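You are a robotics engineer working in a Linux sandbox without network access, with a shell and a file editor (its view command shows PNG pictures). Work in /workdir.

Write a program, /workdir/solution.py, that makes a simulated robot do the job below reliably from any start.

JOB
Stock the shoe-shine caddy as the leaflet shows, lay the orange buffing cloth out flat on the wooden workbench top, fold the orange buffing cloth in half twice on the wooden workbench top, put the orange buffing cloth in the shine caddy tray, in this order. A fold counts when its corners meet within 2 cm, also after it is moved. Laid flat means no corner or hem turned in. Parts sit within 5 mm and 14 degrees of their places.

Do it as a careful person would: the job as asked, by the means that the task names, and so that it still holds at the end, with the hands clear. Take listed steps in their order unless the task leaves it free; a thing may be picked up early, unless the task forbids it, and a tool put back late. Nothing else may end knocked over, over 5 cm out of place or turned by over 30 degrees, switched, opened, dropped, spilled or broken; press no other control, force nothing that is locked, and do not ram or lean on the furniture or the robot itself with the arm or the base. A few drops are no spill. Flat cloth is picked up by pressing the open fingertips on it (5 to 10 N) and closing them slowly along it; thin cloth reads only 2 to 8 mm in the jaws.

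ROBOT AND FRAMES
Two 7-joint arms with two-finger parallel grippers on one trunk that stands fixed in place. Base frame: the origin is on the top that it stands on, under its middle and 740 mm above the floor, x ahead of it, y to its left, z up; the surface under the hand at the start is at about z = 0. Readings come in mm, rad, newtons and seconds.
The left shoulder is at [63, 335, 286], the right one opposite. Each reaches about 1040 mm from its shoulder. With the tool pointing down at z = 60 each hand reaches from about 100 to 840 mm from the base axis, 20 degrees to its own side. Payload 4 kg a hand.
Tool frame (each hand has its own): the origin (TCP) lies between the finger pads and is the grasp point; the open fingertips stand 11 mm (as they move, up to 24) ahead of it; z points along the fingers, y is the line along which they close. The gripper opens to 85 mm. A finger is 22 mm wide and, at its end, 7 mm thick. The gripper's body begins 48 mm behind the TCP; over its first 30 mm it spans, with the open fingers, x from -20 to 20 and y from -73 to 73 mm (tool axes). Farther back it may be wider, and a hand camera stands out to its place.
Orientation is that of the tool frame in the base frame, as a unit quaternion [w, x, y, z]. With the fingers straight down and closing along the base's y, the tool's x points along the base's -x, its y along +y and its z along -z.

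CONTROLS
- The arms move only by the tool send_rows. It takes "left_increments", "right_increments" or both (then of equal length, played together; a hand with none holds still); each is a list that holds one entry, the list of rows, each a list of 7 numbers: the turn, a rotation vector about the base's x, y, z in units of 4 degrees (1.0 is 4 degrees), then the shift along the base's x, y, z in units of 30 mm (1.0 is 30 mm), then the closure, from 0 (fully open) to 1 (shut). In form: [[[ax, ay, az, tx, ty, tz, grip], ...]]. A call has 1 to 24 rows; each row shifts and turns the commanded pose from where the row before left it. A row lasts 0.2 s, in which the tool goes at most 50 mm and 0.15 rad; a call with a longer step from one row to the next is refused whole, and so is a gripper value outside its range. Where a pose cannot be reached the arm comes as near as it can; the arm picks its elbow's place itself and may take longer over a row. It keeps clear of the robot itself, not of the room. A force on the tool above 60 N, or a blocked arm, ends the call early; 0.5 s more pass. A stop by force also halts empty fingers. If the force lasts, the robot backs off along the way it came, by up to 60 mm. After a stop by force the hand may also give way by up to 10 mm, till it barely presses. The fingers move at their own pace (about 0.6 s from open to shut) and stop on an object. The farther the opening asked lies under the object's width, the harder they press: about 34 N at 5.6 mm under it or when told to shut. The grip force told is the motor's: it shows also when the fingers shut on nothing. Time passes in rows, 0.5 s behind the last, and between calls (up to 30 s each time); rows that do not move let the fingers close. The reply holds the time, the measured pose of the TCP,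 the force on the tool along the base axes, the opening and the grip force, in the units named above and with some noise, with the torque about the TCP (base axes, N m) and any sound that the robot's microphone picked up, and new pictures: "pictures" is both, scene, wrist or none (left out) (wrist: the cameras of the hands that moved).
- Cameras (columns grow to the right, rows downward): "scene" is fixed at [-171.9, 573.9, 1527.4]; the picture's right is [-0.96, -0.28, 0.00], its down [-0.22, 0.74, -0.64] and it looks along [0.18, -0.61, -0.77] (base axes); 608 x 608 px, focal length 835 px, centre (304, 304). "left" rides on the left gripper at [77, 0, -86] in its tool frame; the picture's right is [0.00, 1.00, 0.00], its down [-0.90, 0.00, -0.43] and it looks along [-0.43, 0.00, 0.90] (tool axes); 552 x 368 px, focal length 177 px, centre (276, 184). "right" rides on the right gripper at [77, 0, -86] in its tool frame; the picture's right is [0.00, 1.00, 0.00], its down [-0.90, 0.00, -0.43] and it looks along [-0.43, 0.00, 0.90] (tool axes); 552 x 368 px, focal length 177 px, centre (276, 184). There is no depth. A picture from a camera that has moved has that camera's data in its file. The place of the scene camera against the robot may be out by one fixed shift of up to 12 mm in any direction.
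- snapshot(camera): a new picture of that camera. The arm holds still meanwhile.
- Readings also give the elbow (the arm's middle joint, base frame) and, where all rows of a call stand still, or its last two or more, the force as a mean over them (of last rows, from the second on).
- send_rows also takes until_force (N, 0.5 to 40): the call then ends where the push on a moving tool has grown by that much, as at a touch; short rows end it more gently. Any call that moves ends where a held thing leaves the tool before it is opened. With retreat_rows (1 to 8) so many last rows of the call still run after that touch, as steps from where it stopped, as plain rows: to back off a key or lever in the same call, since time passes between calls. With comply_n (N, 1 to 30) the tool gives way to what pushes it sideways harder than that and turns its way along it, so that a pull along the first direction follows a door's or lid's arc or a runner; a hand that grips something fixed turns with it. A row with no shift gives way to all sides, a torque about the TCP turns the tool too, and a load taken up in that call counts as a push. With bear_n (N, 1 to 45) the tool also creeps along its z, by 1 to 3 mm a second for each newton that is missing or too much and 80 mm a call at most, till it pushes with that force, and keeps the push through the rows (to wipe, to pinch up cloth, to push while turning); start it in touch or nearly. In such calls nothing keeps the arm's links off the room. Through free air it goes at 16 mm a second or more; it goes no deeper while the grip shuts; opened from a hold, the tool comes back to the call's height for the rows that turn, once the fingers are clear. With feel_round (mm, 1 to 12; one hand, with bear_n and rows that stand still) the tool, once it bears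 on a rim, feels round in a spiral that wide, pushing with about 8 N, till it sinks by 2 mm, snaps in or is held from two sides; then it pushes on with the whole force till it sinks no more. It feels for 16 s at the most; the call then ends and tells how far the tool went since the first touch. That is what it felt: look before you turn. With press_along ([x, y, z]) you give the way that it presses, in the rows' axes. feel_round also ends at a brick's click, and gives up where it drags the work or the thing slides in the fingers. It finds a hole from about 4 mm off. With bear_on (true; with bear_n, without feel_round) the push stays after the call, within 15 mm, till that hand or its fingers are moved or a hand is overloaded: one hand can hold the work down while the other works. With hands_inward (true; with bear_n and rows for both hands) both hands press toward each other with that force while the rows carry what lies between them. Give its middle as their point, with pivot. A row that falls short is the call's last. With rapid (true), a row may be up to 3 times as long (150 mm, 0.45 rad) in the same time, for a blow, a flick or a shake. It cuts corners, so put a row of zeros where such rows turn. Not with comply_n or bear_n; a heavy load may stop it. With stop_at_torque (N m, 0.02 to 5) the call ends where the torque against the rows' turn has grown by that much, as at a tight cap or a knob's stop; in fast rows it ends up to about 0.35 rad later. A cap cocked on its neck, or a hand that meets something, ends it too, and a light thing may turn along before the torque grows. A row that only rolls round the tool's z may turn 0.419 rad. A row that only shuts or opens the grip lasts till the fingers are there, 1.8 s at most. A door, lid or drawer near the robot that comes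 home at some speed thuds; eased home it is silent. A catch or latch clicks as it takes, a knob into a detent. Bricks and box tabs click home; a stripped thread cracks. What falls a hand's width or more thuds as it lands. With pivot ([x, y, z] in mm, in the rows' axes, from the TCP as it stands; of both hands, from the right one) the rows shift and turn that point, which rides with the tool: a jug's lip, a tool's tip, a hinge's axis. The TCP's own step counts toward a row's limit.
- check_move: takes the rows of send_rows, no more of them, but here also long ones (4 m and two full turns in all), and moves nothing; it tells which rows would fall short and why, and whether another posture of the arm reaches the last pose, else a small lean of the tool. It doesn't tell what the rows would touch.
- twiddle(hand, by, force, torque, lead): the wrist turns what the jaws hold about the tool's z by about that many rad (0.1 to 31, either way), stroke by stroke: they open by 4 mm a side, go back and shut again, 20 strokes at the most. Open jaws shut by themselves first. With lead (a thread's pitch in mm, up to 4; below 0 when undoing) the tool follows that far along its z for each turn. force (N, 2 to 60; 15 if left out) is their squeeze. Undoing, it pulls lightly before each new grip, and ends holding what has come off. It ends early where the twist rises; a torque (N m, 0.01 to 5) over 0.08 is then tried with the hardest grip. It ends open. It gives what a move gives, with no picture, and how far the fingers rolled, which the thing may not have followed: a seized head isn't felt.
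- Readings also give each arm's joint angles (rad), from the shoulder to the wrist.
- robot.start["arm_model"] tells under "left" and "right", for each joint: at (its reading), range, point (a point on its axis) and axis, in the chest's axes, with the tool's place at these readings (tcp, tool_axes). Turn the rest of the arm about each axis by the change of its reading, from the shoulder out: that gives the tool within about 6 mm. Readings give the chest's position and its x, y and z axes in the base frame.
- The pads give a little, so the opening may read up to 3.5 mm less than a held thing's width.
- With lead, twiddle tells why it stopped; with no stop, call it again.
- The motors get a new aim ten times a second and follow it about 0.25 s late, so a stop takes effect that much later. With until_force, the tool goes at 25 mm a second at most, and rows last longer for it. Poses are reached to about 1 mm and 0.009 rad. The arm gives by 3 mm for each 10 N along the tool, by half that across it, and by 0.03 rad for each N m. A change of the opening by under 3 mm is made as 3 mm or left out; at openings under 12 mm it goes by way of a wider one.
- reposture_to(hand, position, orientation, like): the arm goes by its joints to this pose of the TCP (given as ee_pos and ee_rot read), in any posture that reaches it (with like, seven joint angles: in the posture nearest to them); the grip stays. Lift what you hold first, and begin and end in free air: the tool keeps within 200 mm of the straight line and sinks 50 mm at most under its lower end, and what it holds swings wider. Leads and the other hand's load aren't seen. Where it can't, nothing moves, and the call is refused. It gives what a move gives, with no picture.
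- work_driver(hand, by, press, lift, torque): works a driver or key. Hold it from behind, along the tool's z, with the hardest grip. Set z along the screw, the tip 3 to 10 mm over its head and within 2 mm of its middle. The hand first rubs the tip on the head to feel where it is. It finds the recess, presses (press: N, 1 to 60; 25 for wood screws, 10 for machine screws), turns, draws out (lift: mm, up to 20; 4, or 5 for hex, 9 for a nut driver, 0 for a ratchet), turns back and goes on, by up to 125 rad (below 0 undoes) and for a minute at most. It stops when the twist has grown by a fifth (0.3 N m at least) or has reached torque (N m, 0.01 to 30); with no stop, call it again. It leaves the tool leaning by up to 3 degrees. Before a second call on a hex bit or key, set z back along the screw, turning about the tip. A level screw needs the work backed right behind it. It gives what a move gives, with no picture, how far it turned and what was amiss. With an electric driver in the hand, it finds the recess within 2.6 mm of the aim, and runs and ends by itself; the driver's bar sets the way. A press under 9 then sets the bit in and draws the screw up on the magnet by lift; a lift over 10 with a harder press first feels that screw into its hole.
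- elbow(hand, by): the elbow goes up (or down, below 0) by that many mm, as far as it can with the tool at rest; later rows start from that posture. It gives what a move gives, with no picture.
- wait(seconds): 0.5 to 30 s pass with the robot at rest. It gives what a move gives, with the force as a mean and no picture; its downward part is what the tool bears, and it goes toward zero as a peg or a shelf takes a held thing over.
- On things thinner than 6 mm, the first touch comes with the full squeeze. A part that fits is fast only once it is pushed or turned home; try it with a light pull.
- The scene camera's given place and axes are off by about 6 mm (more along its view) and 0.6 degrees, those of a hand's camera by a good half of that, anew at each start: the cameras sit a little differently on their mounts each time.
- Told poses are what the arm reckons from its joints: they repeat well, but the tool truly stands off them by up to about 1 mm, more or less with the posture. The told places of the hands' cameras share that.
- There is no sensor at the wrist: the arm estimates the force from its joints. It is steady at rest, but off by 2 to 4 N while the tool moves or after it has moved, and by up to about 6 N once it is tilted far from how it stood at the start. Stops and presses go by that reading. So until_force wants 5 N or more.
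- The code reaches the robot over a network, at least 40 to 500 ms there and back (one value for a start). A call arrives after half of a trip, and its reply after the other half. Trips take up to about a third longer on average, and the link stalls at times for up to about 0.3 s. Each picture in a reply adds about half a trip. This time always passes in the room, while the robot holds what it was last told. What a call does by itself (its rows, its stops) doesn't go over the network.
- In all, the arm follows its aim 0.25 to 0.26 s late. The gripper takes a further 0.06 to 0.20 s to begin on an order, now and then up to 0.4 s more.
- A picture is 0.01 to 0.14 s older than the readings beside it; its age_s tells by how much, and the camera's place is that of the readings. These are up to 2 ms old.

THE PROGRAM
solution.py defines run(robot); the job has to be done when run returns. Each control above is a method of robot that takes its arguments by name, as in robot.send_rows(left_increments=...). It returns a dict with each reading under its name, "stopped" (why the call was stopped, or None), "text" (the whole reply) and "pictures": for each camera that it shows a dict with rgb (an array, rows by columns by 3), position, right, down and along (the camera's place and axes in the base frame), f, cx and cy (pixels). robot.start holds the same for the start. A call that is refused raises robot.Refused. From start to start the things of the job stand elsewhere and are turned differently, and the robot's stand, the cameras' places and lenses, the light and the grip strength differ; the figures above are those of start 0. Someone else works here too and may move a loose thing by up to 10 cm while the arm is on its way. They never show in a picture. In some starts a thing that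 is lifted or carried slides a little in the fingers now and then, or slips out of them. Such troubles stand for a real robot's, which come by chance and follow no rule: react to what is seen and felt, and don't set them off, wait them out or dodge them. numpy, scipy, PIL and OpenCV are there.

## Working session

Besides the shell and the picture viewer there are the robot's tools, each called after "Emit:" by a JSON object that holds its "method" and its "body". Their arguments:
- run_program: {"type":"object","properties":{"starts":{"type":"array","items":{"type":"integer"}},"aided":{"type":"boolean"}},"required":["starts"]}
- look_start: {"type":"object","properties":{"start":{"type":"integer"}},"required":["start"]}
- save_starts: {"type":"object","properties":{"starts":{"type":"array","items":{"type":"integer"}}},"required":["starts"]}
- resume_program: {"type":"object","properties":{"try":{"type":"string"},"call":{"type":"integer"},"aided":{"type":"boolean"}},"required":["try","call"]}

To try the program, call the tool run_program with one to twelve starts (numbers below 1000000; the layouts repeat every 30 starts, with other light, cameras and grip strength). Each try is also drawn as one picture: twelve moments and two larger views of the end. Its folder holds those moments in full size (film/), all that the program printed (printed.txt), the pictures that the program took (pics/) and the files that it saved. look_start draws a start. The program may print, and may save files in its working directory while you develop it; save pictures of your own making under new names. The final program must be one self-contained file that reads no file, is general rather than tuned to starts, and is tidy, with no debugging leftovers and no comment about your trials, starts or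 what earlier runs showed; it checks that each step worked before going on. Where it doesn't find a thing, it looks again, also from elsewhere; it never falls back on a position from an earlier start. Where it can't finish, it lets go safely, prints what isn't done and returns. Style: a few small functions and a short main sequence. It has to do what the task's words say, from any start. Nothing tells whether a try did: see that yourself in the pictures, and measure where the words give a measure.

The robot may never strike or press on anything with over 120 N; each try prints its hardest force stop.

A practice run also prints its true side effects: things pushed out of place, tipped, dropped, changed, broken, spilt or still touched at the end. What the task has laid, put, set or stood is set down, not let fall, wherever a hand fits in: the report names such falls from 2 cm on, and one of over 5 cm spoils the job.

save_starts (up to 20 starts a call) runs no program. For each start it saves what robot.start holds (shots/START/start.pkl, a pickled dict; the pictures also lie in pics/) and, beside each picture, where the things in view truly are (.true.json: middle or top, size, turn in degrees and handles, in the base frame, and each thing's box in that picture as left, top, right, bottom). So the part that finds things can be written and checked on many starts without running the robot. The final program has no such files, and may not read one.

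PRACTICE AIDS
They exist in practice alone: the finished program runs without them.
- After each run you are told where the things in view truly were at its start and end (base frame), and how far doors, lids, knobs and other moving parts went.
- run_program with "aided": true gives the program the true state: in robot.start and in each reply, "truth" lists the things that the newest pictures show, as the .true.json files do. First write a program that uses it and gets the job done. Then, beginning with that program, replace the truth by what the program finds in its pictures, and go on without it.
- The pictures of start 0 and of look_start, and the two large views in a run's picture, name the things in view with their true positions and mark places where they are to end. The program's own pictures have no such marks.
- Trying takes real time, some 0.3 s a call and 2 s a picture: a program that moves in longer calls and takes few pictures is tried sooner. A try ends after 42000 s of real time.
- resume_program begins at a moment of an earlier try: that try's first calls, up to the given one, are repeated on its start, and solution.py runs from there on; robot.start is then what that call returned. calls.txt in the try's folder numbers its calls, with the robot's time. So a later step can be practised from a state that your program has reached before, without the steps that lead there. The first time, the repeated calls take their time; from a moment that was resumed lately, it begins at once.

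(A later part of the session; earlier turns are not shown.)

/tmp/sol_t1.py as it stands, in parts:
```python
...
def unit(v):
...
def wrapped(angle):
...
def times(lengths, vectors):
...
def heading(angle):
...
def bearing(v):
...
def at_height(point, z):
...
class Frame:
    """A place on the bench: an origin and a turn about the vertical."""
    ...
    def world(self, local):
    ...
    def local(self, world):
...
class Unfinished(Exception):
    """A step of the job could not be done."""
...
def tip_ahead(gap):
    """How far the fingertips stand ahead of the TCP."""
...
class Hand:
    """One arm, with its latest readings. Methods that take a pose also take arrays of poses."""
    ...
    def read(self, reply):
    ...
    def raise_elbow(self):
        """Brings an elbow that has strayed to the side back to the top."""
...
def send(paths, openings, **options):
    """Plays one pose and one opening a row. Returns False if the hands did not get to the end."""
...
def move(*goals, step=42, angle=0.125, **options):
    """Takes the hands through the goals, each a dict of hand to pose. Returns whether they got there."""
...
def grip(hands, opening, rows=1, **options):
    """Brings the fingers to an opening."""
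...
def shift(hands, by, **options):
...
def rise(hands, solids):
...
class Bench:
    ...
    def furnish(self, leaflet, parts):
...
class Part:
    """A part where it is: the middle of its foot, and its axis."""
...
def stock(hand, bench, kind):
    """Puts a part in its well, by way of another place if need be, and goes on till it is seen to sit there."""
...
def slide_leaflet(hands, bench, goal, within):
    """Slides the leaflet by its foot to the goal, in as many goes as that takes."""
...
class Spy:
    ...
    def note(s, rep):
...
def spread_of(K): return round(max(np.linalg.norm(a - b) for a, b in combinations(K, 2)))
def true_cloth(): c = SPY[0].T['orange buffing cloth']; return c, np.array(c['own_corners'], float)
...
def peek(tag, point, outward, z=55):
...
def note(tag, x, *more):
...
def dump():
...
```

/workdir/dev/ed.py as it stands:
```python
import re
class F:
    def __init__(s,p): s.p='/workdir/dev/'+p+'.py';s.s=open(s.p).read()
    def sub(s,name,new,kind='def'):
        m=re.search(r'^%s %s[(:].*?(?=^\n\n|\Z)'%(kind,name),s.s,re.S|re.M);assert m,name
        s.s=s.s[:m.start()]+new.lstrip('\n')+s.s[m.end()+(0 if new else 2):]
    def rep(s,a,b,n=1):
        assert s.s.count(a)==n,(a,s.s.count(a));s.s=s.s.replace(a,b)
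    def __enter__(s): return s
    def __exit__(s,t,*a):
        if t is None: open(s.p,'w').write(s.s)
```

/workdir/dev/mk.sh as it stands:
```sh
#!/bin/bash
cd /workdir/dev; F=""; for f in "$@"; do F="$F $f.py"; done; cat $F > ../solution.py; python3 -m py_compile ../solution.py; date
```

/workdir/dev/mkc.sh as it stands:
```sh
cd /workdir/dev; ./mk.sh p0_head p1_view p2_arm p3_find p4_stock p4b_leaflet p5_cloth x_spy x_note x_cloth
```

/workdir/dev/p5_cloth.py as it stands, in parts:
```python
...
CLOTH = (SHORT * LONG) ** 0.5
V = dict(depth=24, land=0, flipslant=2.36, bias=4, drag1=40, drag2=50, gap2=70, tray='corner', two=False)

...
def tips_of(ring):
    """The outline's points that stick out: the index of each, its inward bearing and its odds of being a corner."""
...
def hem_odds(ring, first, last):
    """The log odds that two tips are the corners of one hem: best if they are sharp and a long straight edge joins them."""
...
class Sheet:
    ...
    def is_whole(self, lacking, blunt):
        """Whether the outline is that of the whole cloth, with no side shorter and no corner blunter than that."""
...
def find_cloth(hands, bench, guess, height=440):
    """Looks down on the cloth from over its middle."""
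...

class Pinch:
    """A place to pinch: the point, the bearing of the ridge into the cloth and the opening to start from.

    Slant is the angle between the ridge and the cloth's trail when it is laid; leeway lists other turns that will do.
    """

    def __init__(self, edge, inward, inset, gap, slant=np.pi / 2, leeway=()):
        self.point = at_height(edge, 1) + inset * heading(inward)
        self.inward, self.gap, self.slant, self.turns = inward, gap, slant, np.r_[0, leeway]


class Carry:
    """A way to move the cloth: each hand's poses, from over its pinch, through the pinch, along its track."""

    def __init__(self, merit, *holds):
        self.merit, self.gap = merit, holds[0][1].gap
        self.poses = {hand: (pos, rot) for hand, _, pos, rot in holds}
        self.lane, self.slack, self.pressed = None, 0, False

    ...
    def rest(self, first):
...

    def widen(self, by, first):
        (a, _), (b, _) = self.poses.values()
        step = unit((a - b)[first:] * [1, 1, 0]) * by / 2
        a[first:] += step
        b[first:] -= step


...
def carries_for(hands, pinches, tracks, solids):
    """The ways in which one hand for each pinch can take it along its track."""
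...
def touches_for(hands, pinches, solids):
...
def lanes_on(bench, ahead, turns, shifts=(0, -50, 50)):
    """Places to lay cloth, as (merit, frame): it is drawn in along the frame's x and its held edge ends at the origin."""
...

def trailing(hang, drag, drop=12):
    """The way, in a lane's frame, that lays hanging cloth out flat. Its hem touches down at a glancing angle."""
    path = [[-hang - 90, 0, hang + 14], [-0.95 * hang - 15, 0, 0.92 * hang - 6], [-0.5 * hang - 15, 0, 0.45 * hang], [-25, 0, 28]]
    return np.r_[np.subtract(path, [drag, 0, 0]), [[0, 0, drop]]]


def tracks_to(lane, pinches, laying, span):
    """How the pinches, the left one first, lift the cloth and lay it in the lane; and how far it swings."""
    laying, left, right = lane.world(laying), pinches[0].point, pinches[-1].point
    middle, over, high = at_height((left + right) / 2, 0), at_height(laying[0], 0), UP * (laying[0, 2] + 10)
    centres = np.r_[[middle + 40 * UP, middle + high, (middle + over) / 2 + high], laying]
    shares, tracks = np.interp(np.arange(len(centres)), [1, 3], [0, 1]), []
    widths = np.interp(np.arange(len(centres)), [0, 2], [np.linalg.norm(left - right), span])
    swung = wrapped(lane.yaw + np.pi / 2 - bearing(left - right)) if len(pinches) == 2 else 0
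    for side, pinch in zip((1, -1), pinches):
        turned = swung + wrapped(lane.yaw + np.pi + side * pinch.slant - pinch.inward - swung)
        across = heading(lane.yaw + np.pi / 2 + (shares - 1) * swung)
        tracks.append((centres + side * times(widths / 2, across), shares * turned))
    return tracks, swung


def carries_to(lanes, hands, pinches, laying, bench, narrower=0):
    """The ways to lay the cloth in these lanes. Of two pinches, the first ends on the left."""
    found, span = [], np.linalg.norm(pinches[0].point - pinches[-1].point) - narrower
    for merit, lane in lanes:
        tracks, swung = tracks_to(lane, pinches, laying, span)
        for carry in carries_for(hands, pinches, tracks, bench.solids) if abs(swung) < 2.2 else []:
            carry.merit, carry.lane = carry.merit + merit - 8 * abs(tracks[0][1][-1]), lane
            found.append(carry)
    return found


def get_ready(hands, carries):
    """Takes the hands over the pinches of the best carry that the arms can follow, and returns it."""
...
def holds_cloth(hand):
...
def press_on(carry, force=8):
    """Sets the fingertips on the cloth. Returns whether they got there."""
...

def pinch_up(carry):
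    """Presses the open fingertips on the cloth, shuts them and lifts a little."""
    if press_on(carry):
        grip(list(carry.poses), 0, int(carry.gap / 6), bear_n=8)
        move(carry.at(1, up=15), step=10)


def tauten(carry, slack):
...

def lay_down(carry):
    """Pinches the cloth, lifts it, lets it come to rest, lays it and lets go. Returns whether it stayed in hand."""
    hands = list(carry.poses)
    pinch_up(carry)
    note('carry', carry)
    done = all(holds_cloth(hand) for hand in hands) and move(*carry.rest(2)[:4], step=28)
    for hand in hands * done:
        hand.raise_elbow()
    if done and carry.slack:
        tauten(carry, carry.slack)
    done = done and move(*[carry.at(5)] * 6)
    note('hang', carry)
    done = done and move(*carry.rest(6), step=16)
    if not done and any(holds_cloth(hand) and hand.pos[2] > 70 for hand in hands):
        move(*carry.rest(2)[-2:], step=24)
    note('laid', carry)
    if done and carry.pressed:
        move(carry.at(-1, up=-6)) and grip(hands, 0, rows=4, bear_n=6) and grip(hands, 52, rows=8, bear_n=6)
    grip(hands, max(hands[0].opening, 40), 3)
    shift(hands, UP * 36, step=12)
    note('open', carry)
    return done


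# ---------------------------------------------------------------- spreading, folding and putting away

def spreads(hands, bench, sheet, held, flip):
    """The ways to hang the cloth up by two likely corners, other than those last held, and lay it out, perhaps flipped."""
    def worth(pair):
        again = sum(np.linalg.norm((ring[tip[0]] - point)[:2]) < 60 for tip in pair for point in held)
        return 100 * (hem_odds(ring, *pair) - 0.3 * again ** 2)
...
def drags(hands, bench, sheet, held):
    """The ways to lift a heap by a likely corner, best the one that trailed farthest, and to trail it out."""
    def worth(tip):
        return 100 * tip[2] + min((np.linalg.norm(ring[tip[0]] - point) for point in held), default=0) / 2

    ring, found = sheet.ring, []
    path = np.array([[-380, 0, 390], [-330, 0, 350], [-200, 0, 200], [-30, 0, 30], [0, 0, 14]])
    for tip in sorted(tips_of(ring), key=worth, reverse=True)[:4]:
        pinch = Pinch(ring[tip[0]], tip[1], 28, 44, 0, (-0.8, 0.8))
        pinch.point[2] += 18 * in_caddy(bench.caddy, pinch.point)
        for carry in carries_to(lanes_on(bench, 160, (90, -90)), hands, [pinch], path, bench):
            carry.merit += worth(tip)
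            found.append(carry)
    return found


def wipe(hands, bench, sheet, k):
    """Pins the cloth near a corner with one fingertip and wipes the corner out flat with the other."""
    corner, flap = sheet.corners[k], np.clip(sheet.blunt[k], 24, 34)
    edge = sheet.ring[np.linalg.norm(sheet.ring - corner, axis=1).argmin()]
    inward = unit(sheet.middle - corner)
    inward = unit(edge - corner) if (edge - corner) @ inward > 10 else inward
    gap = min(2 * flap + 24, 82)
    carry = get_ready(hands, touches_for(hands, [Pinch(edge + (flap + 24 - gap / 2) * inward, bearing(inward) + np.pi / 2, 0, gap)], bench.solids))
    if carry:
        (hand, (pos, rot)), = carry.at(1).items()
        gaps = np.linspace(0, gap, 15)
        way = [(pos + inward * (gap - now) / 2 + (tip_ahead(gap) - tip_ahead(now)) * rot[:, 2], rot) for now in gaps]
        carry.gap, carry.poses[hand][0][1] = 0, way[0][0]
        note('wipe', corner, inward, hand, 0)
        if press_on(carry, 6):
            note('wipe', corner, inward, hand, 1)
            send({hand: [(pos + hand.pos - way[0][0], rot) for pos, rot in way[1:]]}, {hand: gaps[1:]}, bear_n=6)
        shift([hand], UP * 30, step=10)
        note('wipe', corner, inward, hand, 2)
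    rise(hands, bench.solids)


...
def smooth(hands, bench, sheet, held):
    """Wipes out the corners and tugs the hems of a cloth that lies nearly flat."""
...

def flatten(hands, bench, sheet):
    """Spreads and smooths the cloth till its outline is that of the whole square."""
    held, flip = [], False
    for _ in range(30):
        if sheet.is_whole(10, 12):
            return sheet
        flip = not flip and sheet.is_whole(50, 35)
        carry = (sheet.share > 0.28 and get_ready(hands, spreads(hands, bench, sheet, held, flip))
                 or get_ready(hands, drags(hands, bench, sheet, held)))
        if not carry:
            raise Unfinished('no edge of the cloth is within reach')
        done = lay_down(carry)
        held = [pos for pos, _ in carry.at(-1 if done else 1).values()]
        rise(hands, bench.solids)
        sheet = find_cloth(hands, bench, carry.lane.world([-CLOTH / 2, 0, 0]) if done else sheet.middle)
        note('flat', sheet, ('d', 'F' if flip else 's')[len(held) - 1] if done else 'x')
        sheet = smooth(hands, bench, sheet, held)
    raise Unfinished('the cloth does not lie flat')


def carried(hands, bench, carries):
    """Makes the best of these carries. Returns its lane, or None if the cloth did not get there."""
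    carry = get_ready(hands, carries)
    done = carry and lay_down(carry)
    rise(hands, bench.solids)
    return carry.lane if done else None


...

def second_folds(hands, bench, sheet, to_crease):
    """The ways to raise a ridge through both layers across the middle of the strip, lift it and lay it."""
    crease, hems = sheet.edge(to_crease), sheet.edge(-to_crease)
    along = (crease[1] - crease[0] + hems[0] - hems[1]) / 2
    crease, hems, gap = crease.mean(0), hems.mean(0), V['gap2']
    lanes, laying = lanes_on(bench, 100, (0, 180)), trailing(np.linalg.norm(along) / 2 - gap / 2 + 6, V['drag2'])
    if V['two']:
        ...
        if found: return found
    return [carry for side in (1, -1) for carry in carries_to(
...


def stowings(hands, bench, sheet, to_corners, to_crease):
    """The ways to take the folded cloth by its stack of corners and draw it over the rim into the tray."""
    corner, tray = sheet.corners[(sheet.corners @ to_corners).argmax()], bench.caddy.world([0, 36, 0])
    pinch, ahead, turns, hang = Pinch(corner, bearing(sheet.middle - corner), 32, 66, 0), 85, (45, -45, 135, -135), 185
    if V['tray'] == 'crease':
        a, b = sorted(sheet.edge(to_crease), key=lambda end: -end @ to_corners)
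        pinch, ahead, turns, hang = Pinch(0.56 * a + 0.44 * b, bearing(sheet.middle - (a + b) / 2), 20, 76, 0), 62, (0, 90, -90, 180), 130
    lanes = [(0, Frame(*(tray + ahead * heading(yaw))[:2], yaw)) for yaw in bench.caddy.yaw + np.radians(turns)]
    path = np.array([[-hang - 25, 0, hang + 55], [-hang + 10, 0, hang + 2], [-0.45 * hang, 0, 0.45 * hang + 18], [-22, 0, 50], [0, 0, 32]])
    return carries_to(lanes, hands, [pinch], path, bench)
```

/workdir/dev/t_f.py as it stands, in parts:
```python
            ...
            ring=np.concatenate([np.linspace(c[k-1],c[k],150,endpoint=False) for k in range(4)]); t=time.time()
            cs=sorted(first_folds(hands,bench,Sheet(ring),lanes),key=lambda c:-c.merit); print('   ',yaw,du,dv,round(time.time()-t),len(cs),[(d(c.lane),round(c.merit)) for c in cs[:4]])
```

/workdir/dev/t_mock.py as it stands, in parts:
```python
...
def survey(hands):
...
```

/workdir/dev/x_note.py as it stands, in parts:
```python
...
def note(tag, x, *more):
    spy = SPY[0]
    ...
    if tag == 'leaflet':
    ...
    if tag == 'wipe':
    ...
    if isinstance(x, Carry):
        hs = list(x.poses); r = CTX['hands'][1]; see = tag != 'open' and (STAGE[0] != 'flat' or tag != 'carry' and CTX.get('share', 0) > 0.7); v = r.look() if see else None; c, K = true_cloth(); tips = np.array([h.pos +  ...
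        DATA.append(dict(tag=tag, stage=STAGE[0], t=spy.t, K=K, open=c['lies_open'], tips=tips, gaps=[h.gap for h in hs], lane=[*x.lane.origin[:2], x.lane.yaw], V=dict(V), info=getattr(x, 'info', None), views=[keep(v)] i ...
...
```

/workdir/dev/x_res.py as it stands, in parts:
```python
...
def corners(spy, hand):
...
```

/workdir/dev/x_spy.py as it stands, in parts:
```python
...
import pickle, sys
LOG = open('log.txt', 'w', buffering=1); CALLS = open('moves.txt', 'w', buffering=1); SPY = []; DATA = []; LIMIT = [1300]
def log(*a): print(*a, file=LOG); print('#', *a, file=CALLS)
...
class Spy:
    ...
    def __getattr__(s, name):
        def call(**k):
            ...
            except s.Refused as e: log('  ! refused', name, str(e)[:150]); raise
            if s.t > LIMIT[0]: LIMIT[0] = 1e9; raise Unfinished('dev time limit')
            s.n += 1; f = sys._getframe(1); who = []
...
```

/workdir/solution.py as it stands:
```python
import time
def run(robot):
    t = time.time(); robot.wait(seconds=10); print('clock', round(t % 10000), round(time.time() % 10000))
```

```bash
cd /workdir/dev && cat > /tmp/e1.py <<'EOF'
from ed import F
with F('p5_cloth') as f:
    f.rep("V = dict(depth=24, land=0, flipslant=2.36, bias=4, drag1=40, drag2=50, gap2=70, tray='corner', two=False)",
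          "V = dict(grip='S', gap1=40, low=False, gap2=70, force2=8, inset2=20, fold2='M', tray='corner')")
    f.sub('Pinch', '''
class Pinch:
    """A place to pinch: the point, the bearing of the ridge into the cloth and the opening to start from.

    Slant is the angle between the ridge and the cloth's trail when it is laid; leeway lists other turns that will do.
    """

    def __init__(self, edge, inward, inset, gap, slant=np.pi / 2, leeway=()):
        self.point = at_height(edge, 1) + inset * heading(inward)
        self.inward, self.gap, self.slant, self.turns = inward, gap, slant, np.r_[0, leeway]

    def moved(self, old, new):
        """The same pinch once the cloth has gone from one frame to another."""
        return Pinch(new.world(old.local(self.point)), self.inward + new.yaw - old.yaw, 0, self.gap, self.slant, self.turns[1:])
''', 'class')
    f.rep("self.lane, self.slack, self.pressed = None, 0, False", "self.lane, self.force, self.taut, self.pressed = None, 8, False, False")
    f.rep('''    def widen(self, by, first):''', '''    def span(self, k):
        (a, _), (b, _) = self.poses.values()
        return np.linalg.norm(a[k] - b[k])

    def widen(self, by, first):''')
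    f.sub('trailing', '''
def trailing(hang, drag, drop=12, low=False):
    """The way, in a lane's frame, that lays hanging cloth out flat. Its hem touches down at a glancing angle."""
    path = [[-hang - 90, 0, hang + 14], [-0.95 * hang - 15, 0, 0.92 * hang - 6], [-0.5 * hang - 15, 0, 0.45 * hang], [-25, 0, 28]]
    if low:
        return np.r_[np.subtract(path, [drag + 40, 0, 0]), [[-65, 0, 11], [0, 0, 8]]]
    return np.r_[np.subtract(path, [drag, 0, 0]), [[0, 0, drop]]]
''')
    f.sub('tracks_to', '''
def tracks_to(lane, pinches, laying):
    """How the pinches, the left one first, lift the cloth and lay it in the lane; and how far it swings."""
    laying, left, right = lane.world(laying), pinches[0].point, pinches[-1].point
    middle, over, high = at_height((left + right) / 2, 0), at_height(laying[0], 0), UP * (laying[0, 2] + 10)
    centres = np.r_[[middle + 40 * UP, middle + high, (middle + over) / 2 + high], laying]
    shares, tracks = np.interp(np.arange(len(centres)), [1, 3], [0, 1]), []
    swung = wrapped(lane.yaw + np.pi / 2 - bearing(left - right)) if len(pinches) == 2 else 0
    for side, pinch in zip((1, -1), pinches):
        turned = swung + wrapped(lane.yaw + np.pi + side * pinch.slant - pinch.inward - swung)
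        across = np.linalg.norm(left - right) * heading(lane.yaw + np.pi / 2 + (shares - 1) * swung)
        tracks.append((centres + side * across / 2, shares * turned))
    return tracks, swung
''')
    f.sub('carries_to', '''
def carries_to(lanes, hands, pinches, laying, bench):
    """The ways to lay the cloth in these lanes. Of two pinches, the first ends on the left."""
    found = []
    for merit, lane in lanes:
        tracks, swung = tracks_to(lane, pinches, laying)
        for carry in carries_for(hands, pinches, tracks, bench.solids) if abs(swung) < 2.2 else []:
            carry.merit, carry.lane = carry.merit + merit - 8 * abs(tracks[0][1][-1]), lane
            found.append(carry)
    return found
''')
    f.sub('pinch_up', '''
def pinch_up(carry):
    """Presses the open fingertips on the cloth, shuts them and lifts a little."""
    if press_on(carry, carry.force):
        grip(list(carry.poses), 0, int(carry.gap / 6), bear_n=carry.force)
        move(carry.at(1, up=18 + tip_ahead(0) - tip_ahead(carry.gap)), step=10)
''')
    f.sub('tauten', '''
def tauten(carry):
    """Draws the hands apart till the cloth between them is straight, and widens the rest of the carry to match."""
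    a, b = carry.poses
    way, before, slack = unit((a.pos - b.pos) * [1, 1, 0]), a.force - b.force, 300 - carry.span(5)
    move({a: (a.pos + way * slack / 2, a.rot), b: (b.pos - way * slack / 2, b.rot)}, step=2.5, until_force=7)
    pull = max(0.0, (before - a.force + b.force) @ way / 2)
    carry.widen((a.pos - b.pos) @ way - carry.span(5) - 0.6 * pull, 5)
''')
    f.sub('lay_down', '''
def lay_down(carry):
    """Pinches the cloth, lifts it, lets it come to rest, lays it and lets go. Returns whether it stayed in hand."""
    hands = list(carry.poses)
    pinch_up(carry)
    note('carry', carry)
    if carry.taut:
        carry.widen(min(230 - carry.span(5), 0), 3)
    done = all(holds_cloth(hand) for hand in hands) and move(*carry.rest(2)[:4], step=28)
    for hand in hands * done:
        hand.raise_elbow()
    if done and carry.taut:
        tauten(carry)
    done = done and move(*[carry.at(5)] * 6)
    note('hang', carry)
    if STAGE[0] != 'flat':
        for goal in carry.rest(6)[:-1]: done = done and move(goal, step=16); note('step', carry)
        done = done and move(carry.at(-1), step=16)
    else:
        done = done and move(*carry.rest(6), step=16)
    if not done and any(holds_cloth(hand) and hand.pos[2] > 70 for hand in hands):
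        move(*carry.rest(2)[-2:], step=24)
    note('laid', carry)
    if done and carry.pressed:
        move(carry.at(-1, up=-6)) and grip(hands, 0, rows=4, bear_n=6) and grip(hands, carry.gap + 8, rows=9, bear_n=6)
    grip(hands, max(hands[0].opening, 40), 3)
    shift(hands, UP * 36, step=12)
    note('open', carry)
    return done
''')
    f.sub('spreads', '''
def corner_pinches(sheet, pair, flip):
    """Pinches on two tips of the outline, first the one that is to end on the left."""
    (i, inward_i, odds_i), (j, inward_j, odds_j) = pair
    if (np.cross(sheet.ring[i] - sheet.ring[j], heading(inward_i) + heading(inward_j))[2] > 0) == flip:
        pair = pair[::-1]
    kind = V['grip'] if sheet.share > 0.55 and min(odds_i, odds_j) > -0.35 and not flip else 's'
    depth, gap, turned = dict(s=(28, 48, 0), S=(35, 60, 0), A=(27, 42, 0.7), B=(27, 42, -0.7))[kind]
    V['kind'] = kind
    return [Pinch(sheet.ring[k] + depth * heading(inward), inward + side * turned, 0, gap, np.pi / 4 + flip * np.pi / 2 + turned,
                  (-0.25, 0.25) if turned else (-0.5, 0.5)) for side, (k, inward, _) in zip((1, -1), pair)]


def spreads(hands, bench, sheet, held, flip):
    """The ways to hang the cloth up by two likely corners, other than those last held, and lay it out, perhaps flipped.

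    If the best two are out of reach, places are preferred that bring them within it.
    """
    def worth(pair):
        again = sum(np.linalg.norm((sheet.ring[tip[0]] - point)[:2]) < 60 for tip in pair for point in held)
        return 100 * (hem_odds(sheet.ring, *pair) - 0.3 * again ** 2)

    found, wanted = [], None
    for pair in sorted(combinations(tips_of(sheet.ring), 2), key=worth, reverse=True)[:4]:
        if worth(pair) < -170 or found and worth(pair) + 150 < max(carry.merit for carry in found):
            break
        (left, right), lanes = corner_pinches(sheet, pair, flip), lanes_on(bench, 130, (90, -90))
        if wanted and not flip:
            now = Frame(*(left.point + right.point)[:2] / 2, bearing(left.point - right.point) - np.pi / 2)
            lanes += [(merit + 60, lane) for merit, lane in lanes + lanes_on(bench, 130, (60, -60, 120, -120), (0, -70))
                      if touches_for(hands, [pinch.moved(now, lane) for pinch in wanted], bench.solids)]
        for carry in carries_to(lanes, hands, [left, right], trailing(280, 0, 22 if flip else 14), bench):
            carry.merit, carry.taut, carry.pressed = carry.merit + worth(pair), True, not flip
            carry.info = dict(kind='F' if flip else V['kind'], odds=round(worth(pair) / 100, 1), wanted=bool(wanted))
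            found.append(carry)
        wanted = wanted or not found and (left, right)
    return found
''')
    f.rep("pinch = Pinch(ring[tip[0]], tip[1], 28, 44, 0, (-0.8, 0.8))", "pinch = Pinch(ring[tip[0]], tip[1], 29, 48, 0, (-0.8, 0.8))")
    f.rep("            carry.merit += worth(tip)\n", "            carry.merit, carry.pressed = carry.merit + worth(tip), True\n")
    f.sub('wipe', '''
def wipe(hands, bench, start, end):
    """Pins the cloth with one fingertip and wipes it out flat with the other."""
    gap, out = np.linalg.norm(end - start), unit(end - start)
    carry = get_ready(hands, touches_for(hands, [Pinch((start + end) / 2, bearing(out) + np.pi / 2, 0, gap)], bench.solids))
    if carry:
        (hand, (pos, rot)), = carry.at(1).items()
        gaps = np.linspace(0, gap, 15)
        way = [(pos - out * (gap - now) / 2 + (tip_ahead(gap) - tip_ahead(now)) * rot[:, 2], rot) for now in gaps]
        carry.gap, carry.poses[hand][0][1] = 0, way[0][0]
        note('wipe', end, -out, hand, 0)
        if press_on(carry, 6):
            send({hand: [(pos + hand.pos - way[0][0], rot) for pos, rot in way[1:]]}, {hand: gaps[1:]}, bear_n=6)
        shift([hand], UP * 30, step=10)
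        note('wipe', end, -out, hand, 2)
    rise(hands, bench.solids)


def wipe_corner(hands, bench, sheet, k):
    corner, flap = sheet.corners[k], np.clip(sheet.blunt[k], 24, 34)
    edge = sheet.ring[np.linalg.norm(sheet.ring - corner, axis=1).argmin()]
    inward = unit(sheet.middle - corner)
    inward = unit(edge - corner) if (edge - corner) @ inward > 10 else inward
    wipe(hands, bench, edge + (flap + 24) * inward, edge - min(flap, 58 - flap) * inward)
''')
    f.rep("wipe(hands, bench, sheet, k)\n            sheet", "wipe_corner(hands, bench, sheet, k)\n            sheet")
    f.sub('flatten', '''
def flatten(hands, bench, sheet):
    """Spreads and smooths the cloth till its outline is that of the whole square."""
    held, near_misses = [], 0
    for _ in range(30):
        flip = near_misses % 3 == 2 and sheet.is_whole(60, 45)
        near_misses += sheet.is_whole(60, 45)
        carry = (sheet.share > 0.28 and get_ready(hands, spreads(hands, bench, sheet, held, flip))
                 or get_ready(hands, drags(hands, bench, sheet, held)))
        if not carry:
            raise Unfinished('no edge of the cloth is within reach')
        done = lay_down(carry)
        held = [pos for pos, _ in carry.at(-1 if done else 1).values()]
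        rise(hands, bench.solids)
        sheet = find_cloth(hands, bench, carry.lane.world([-CLOTH / 2, 0, 0]) if done else sheet.middle)
        note('flat', sheet, getattr(carry, 'info', {}).get('kind', 'd') + 'x' * (not done))
        sheet = smooth(hands, bench, sheet, held)
        if sheet.is_whole(10, 12):
            return sheet
    raise Unfinished('the cloth does not lie flat')
''')
    f.rep('''    """Makes the best of these carries. Returns its lane, or None if the cloth did not get there."""''','''    """Makes the best of these carries. Returns it, or None if the cloth did not get there."""''')
    f.rep("return carry.lane if done else None", "return carry if done else None")
    f.sub('first_folds', '''
def fold_lanes(hands, bench):
    """The lanes for the first fold from which the second can be made."""
    found = []
    for merit, lane in lanes_on(bench, 75, (45, 60, 120, 135, -45, -60, -120, -135), (0, -45)):
        after = second_folds(hands, bench, lane.world([[15, -150, 0], [15, 150, 0]]), lane.world([[-135, 150, 0], [-135, -150, 0]]))
        if after:
            found.append((merit + max(carry.merit for carry in after), lane))
    return found


def first_folds(hands, bench, sheet, lanes):
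    """The ways to lift the flat cloth by the ends of a middle line and lay it doubled."""
    found = []
    for k in range(4):
        left, right = sheet.side(k).mean(0), sheet.side(k - 2).mean(0)
        pinches = [Pinch(left, bearing(right - left), 14, V['gap1']), Pinch(right, bearing(left - right), 14, V['gap1'])]
        found += carries_to(lanes, hands, pinches, trailing(sheet.sides[k] / 2 - V['gap1'] / 2 + 4, 40), bench)
    return found
''')
    f.sub('second_folds', '''
def second_folds(hands, bench, crease, hems):
    """The ways to raise a ridge through both layers across the middle of the strip, lift it and lay it.

    The ends of the strip's crease and of its hems are given anticlockwise round it.
    """
    along, found = (crease[1] - crease[0] + hems[0] - hems[1]) / 2, []
    if V['fold2'] == 'C':
        for way, a, b in ((unit(along), crease[0], hems[1]), (-unit(along), crease[1], hems[0])):
            pinches = [Pinch(a + 18 * way, bearing(b - a), 14, 50), Pinch(b + 18 * way, bearing(a - b), 16, 50)]
            share, z = np.array([[0.02, 35], [0.15, 80], [0.33, 115], [0.5, 125], [0.75, 95], [0.95, 45], [1, 14]]).T
            tracks = [(pinch.point + times(share * (np.linalg.norm(along) - 18 - 43), way) + times(z, UP), 0 * z) for pinch in pinches]
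            for carry in carries_for(hands, pinches, tracks, bench.solids):
                carry.lane = Frame(*((crease + hems).mean(0) / 2 + 15 * way)[:2], bearing(-way))
                found.append(carry)
        return found
    crease, hems, gap = crease.mean(0), hems.mean(0), V['gap2']
    pinches = [Pinch(crease, bearing(hems - crease), 15, gap), Pinch(hems, bearing(crease - hems), V['inset2'], gap)]
    laying = trailing(np.linalg.norm(along) / 2 - gap / 2 + 6, 50, low=V['low'])
    for order in (1, -1) if touches_for(hands, pinches, bench.solids) else ():
        found += carries_to(lanes_on(bench, 75, range(0, 360, 30), (0, -50)), hands, pinches[::order], laying, bench)
    for carry in found:
        carry.force = V['force2']
    return found
''')
    f.sub('stowings', '''
def stowings(hands, bench, sheet, to_corners, to_crease):
    """The ways to take the folded cloth by its stack of corners and draw it over the rim into the tray."""
    corner, tray = sheet.corners[(sheet.corners @ to_corners).argmax()], bench.caddy.world([0, 36, 0])
    pinch, ahead, turns, hang, rim = Pinch(corner, bearing(sheet.middle - corner), 50, 84, 0), 62, (45, -45, -135), 170, 200
    if V['tray'] == 'crease':
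        a, b = sorted(sheet.edge(to_crease), key=lambda end: -end @ to_corners)
        pinch, ahead, turns, hang, rim = Pinch(0.54 * a + 0.46 * b, bearing(sheet.middle - (a + b) / 2), 14, 56, 0), 68, (0, -90, 180), 140, 172
    lanes = [(0, Frame(*(tray + ahead * heading(yaw))[:2], yaw)) for yaw in bench.caddy.yaw + np.radians(turns)]
    path = np.array([[-rim - 50, 0, hang + 28], [-rim + 15, 0, hang - 5], [-0.42 * rim, 0, 75], [-15, 0, 48], [0, 0, 32]])
    return carries_to(lanes, hands, [pinch], path, bench)
''')
with F('x_note') as f:
    f.rep("see = tag != 'open' and (STAGE[0] != 'flat' or tag != 'carry' and CTX.get('share', 0) > 0.7)", "see = tag != 'open' and (STAGE[0] != 'flat' or tag != 'carry' and CTX.get('share', 0) > 0.55)")
with F('x_spy') as f:
    f.rep("LIMIT = [1300]", "LIMIT = [1900]")
EOF
python3 - <<'EOF'
import sys; sys.path.insert(0,'/workdir/dev'); exec(open('/tmp/e1.py').read())
EOF
time python3 t_f.py
```

```text
1 M 12 [((45, 298), 25), ((45, 253), 50), ((60, 300), 61), ((60, 255), 52), ((135, 298), 55), ((135, 253), 46), ((-45, 284), 55), ((-120, 282), 61), ((-120, 237), 52), ((-135, 284), 37), ((-135, 239), 50)]
    0 0 0 1 25 [((60, 300), 199), ((-45, 284), 189), ((60, 255), 188), ((-120, 282), 182)]
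    15 30 -30 1 21 [((60, 300), 197), ((60, 255), 187), ((-45, 284), 186), ((45, 253), 182)]
    -20 -20 30 1 21 [((60, 300), 202), ((60, 255), 192), ((45, 253), 187), ((-45, 284), 187)]
    0 40 -40 1 18 [((60, 300), 199), ((-45, 284), 189), ((60, 255), 189), ((45, 253), 185)]
1 C 1 [((45, 298), 29), ((45, 253), 53), ((60, 300), 70), ((60, 255), 49), ((-120, 282), 66), ((-135, 284), 65), ((-135, 239), 58)]
    0 0 0 1 16 [((60, 300), 208), ((-120, 282), 186), ((60, 255), 185), ((60, 300), 176)]
    15 30 -30 0 13 [((60, 300), 206), ((-120, 282), 186), ((45, 253), 185), ((60, 255), 184)]
    -20 -20 30 1 13 [((60, 300), 211), ((-120, 282), 190), ((45, 253), 190), ((60, 255), 188)]
    0 40 -40 1 13 [((60, 300), 208), ((-120, 282), 188), ((45, 253), 187), ((60, 255), 186)]
2 M 17 [((45, 295), 54), ((45, 250), 33), ((60, 297), 38), ((60, 252), 6), ((120, 297), 51), ((120, 252), 38), ((135, 295), 53), ((135, 250), 44), ((-45, 281), 53), ((-45, 236), 44), ((-60, 280), 51), ((-60, 235), 38), ((-120, 280), 37), ((-135, 281), 54), ((-135, 236), 39)]
    0 0 0 2 25 [((45, 295), 190), ((-135, 281), 184), ((45, 295), 179), ((-60, 280), 175)]
    15 30 -30 2 26 [((-60, 280), 187), ((45, 295), 185), ((45, 295), 181), ((-135, 281), 180)]
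    -20 -20 30 2 27 [((45, 295), 192), ((-135, 281), 188), ((135, 295), 183), ((45, 295), 182)]
    0 40 -40 2 25 [((45, 295), 190), ((-60, 280), 185), ((-135, 281), 184), ((45, 295), 179)]
2 C 1 [((45, 295), 41), ((45, 250), 48), ((60, 297), 61), ((60, 252), 46), ((120, 297), 69), ((120, 252), 59), ((135, 295), 70), ((135, 250), 61), ((-45, 281), 70), ((-45, 236), 61), ((-60, 280), 68), ((-60, 235), 59), ((-135, 281), 51), ((-135, 236), 36)]
    0 0 0 2 23 [((60, 297), 195), ((-60, 280), 191), ((135, 295), 189), ((-45, 281), 184)]
    15 30 -30 2 24 [((-60, 280), 203), ((60, 297), 190), ((135, 295), 188), ((-45, 281), 187)]
    -20 -20 30 2 25 [((135, 295), 200), ((60, 297), 197), ((135, 295), 195), ((-60, 280), 188)]
    0 40 -40 2 23 [((-60, 280), 201), ((60, 297), 195), ((135, 295), 189), ((-45, 281), 185)]
real	0m57.217s
user	0m57.193s
sys	0m0.438s
```

```bash
cd /workdir/dev && cat > x_cloth.py <<'EOF'
def choose(*a): return a[CTX['rng'].integers(len(a))]
def vary(): V.update(grip=choose(*'SAB'))
def vary_folds(): V.update(gap1=choose(36, 42), low=choose(False, True), gap2=choose(70, 84), force2=choose(8, 18), inset2=choose(14, 24), fold2=choose(*'MMC'), tray=choose('corner', 'crease'))
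def run(robot):
    import traceback
    spy = Spy(robot); hands = [Hand(spy, s) for s in ('left', 'right')]
    try:
        bench = survey(hands); T = spy.T; CTX.update(hands=hands, bench=bench, rng=np.random.default_rng(abs(int(T['caddy leaflet']['centre'][0] + 7 * T['caddy leaflet']['centre'][1]))))
        for kind in KINDS * STOCK:
            try: stock(hands[1], bench, kind)
            except Exception: log(traceback.format_exc()[-300:])
        log('stocked', spy.t); rise(hands, bench.solids)
        if not STOCK: bench.furnish(bench.leaflet, [Part(k, np.array(T[TRUE[k.name]]['centre']) - UP * k.length / 2, UP) for k in KINDS if TRUE[k.name] in T] + [Part(k, bench.caddy.world(k.well), UP) for k in KINDS])
        slide_leaflet(hands, bench, Frame(*bench.caddy.world([170, 345, 0])[:2], bench.caddy.yaw), 50)
        sheet = find_cloth(hands, bench, bench.middle - 220 * bench.caddy.axes[:, 1]); note('flat', sheet, 'h'); lanes = {}
        while True:
            STAGE[0] = 'flat'; sheet = flatten(hands, bench, sheet); vary_folds()
            key = V['fold2'], V['low']; lanes[key] = lanes.get(key) or fold_lanes(hands, bench)
            STAGE[0] = 'f1'; first = carried(hands, bench, first_folds(hands, bench, sheet, lanes[key]))
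            sheet = find_cloth(hands, bench, first.lane.world([-70, 0, 0]) if first else bench.middle, 330)
            if not first: continue
            note('f1', sheet, first.lane); x = first.lane.axes[:, 0]
            STAGE[0] = 'f2'; second = carried(hands, bench, second_folds(hands, bench, sheet.edge(x), sheet.edge(-x)))
            sheet = find_cloth(hands, bench, second.lane.world([-60, 0, 0]) if second else bench.middle, 310)
            if not second: continue
            note('f2', sheet, second.lane); x = second.lane.axes[:, 0]
            if V['fold2'] == 'C':
                for pos, rot in second.at(-1).values():
                    p = pos + 24 * rot[:, 2]; wipe(hands, bench, p + 27 * x, p - 55 * x)
                sheet = find_cloth(hands, bench, sheet.middle, 310); note('f2', sheet, second.lane)
            K = true_cloth()[1]
            if spread_of(K) > 60: continue
            way = unit(at_height(K.mean(0) - sheet.middle, 0)); peek('p2', K.mean(0), way)
            STAGE[0] = 'f3'; third = carried(hands, bench, stowings(hands, bench, sheet, way, x))
            sheet = find_cloth(hands, bench, bench.caddy.world([0, 36, 0]) if third else sheet.middle, 330)
            if third: note('f3', sheet, third.lane)
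    except Exception:
        log(traceback.format_exc()[-300:])
    dump()
STOCK = 1
EOF
python3 - <<'EOF'
import sys; sys.path.insert(0,'/workdir/dev')
from ed import F
with F('t_mock') as f: f.rep("_lf=look_for_leaflet", "STOCK=0;_vf=vary_folds\ndef vary_folds(): _vf(); V['fold2']='MC'[int(sys.argv[1])%2]\n_lf=look_for_leaflet")
EOF
./mkc.sh; cd ..; (timeout 500 python3 dev/t_mock.py 1 > /tmp/m1.txt 2>&1 & timeout 500 python3 dev/t_mock.py 2 > /tmp/m2.txt 2>&1; wait); cat /tmp/m1.txt | cut -c1-150; tail -12 /tmp/m2.txt | cut -c1-150
```

```text
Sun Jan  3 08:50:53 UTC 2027
1 ['flat'] 4; 2 ['flat'] 6; 3 ['flat'] 7; 4 ['flat'] 8; 5 ['flat'] 8; 6 ['flat'] 8; 7 ['f1'] 10; 8 ['f2'] 10; 9 ['f2'] 11; 10 ['f3'] 11; 11 ['flat'] 1
stocked 0.0
1 h t13 share 0.26 | open 0.23 top 70 [0, 0, 0, 0] 
  carry t18 r lane [-327, 451] 90 m 63 gaps [3.0]
2 d t29 share 0.45 | open 0.23 top 70 [0, 0, 0, 0] 
  carry t35 lr lane [-327, 421] 90 m 383 s 2.7 False gaps [3.0, 3.0]
3 s t48 share 0.84 sides [277, 280, 277, 280] blunt [0, 0, 0, 0] rag 0 | open 0.23 top 70 [0, 0, 0, 0] [3, 3, 
  wipe r 0 [219, 197, 3] [219, 197, 3] gap 71.99999999999996
  wipe r 0 [418, 0, 3] [418, 0, 3] gap 72.0
4 w t61 share 0.89 sides [295, 280, 295, 280] blunt [0, 0, 0, 0] rag 0 | open 0.23 top 70 [0, 0, 0, 0] [3, 3, 
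5 t t68 share 0.95 sides [315, 280, 315, 280] blunt [0, 0, 0, 0] rag 0 | open 0.23 top 70 [0, 0, 0, 0] [3, 3, 
6 t t75 share 1.00 sides [315, 294, 315, 294] blunt [0, 0, 0, 0] rag 0 | open 0.23 top 70 [0, 0, 0, 0] [3, 3, 
  carry t81 lr lane [-290, 356] 60 m 208 gaps [3.0, 3.0]
7 f1 t91 share 0.49 sides [150, 300, 150, 300] blunt [0, 0, 0, 0] rag 0 | open 0.23 top 70 [[-135, -150, 3], [
  carry t97 rl lane [-307, 296] 150 m 70 gaps [3.0, 3.0]
8 f2 t106 share 0.23 sides [144, 145, 144, 145] blunt [0, 0, 0, 0] rag 0 | open 0.23 top 70 [[-125, -72, 3], [
  wipe r 0 [22, -11, 3] [22, -11, 3] gap 81.99999999999997
  wipe r 0 [22, -131, 3] [22, -131, 3] gap 82.0
9 f2 t119 share 0.23 sides [144, 145, 144, 145] blunt [0, 0, 0, 0] rag 0 | open 0.23 top 70 [[-125, -72, 3], [
  carry t127 r lane [44, -8] -45 m 37 gaps [3.0]
10 f3 t137 share 0.23 sides [144, 145, 144, 145] blunt [0, 0, 0, 0] rag 0 | open 0.23 top 70 [[-125, -72, 3], 
  carry t142 r lane [-327, 451] 90 m 52 gaps [3.0]
11 d t154 share 1.00 sides [315, 294, 315, 294] blunt [0, 0, 0, 0] rag 0 | open 0.23 top 70 [0, 0, 0, 0] [3, 3
  carry t160 lr lane [-290, 356] 60 m 208 gaps [3.0, 3.0]
ast):
  File "/tmp/sol_t1.py", line 1651, in run
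    sheet = find_cloth(hands, bench, first.lane.world([-70, 0, 0]) if first else bench.middle, 330)
  File "/tmp/sol_t1.py", line 1681, in find_cloth
    if n>11: raise Unfinished('end')
             ^^^^^^^^^^^^^^^^^^^^^^^
<run_path>.Unfinished: end


  carry t151 lr lane [-277, 341] 45 m 197 gaps [3.0, 3.0]
11 f1 t161 share 0.49 sides [150, 300, 150, 300] blunt [0, 0, 0, 0] rag 0 | open 0.25 top 61 [[-135, -150, 3],
  carry t167 rl lane [-292, 223] -60 m 61 gaps [3.0, 3.0]
t):
  File "/tmp/sol_t2.py", line 1655, in run
    sheet = find_cloth(hands, bench, second.lane.world([-60, 0, 0]) if second else bench.middle, 310)
  File "/tmp/sol_t2.py", line 1681, in find_cloth
    if n>11: raise Unfinished('end')
             ^^^^^^^^^^^^^^^^^^^^^^^
<run_path>.Unfinished: end
```

```bash
cd /workdir/dev && sed -i "s/if s.t > LIMIT\[0\]: LIMIT\[0\] = 1e9; raise/if s.t > LIMIT[0]: raise/" x_spy.py && ./mkc.sh && ls -d ../runs/038* ../runs/042* | sed 's/.*runs.//' | tr '\n' ' '
```

```text
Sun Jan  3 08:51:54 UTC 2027
038_start0 038_start1 038_start12 038_start14 038_start18 038_start2 038_start23 038_start25 038_start29 038_start3 038_start6 038_start8 042_start0 042_start1 042_start12 042_start14 042_start16 042_start2 042_start22 042_start26 042_start29 042_start3 042_start5 042_start8 
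```

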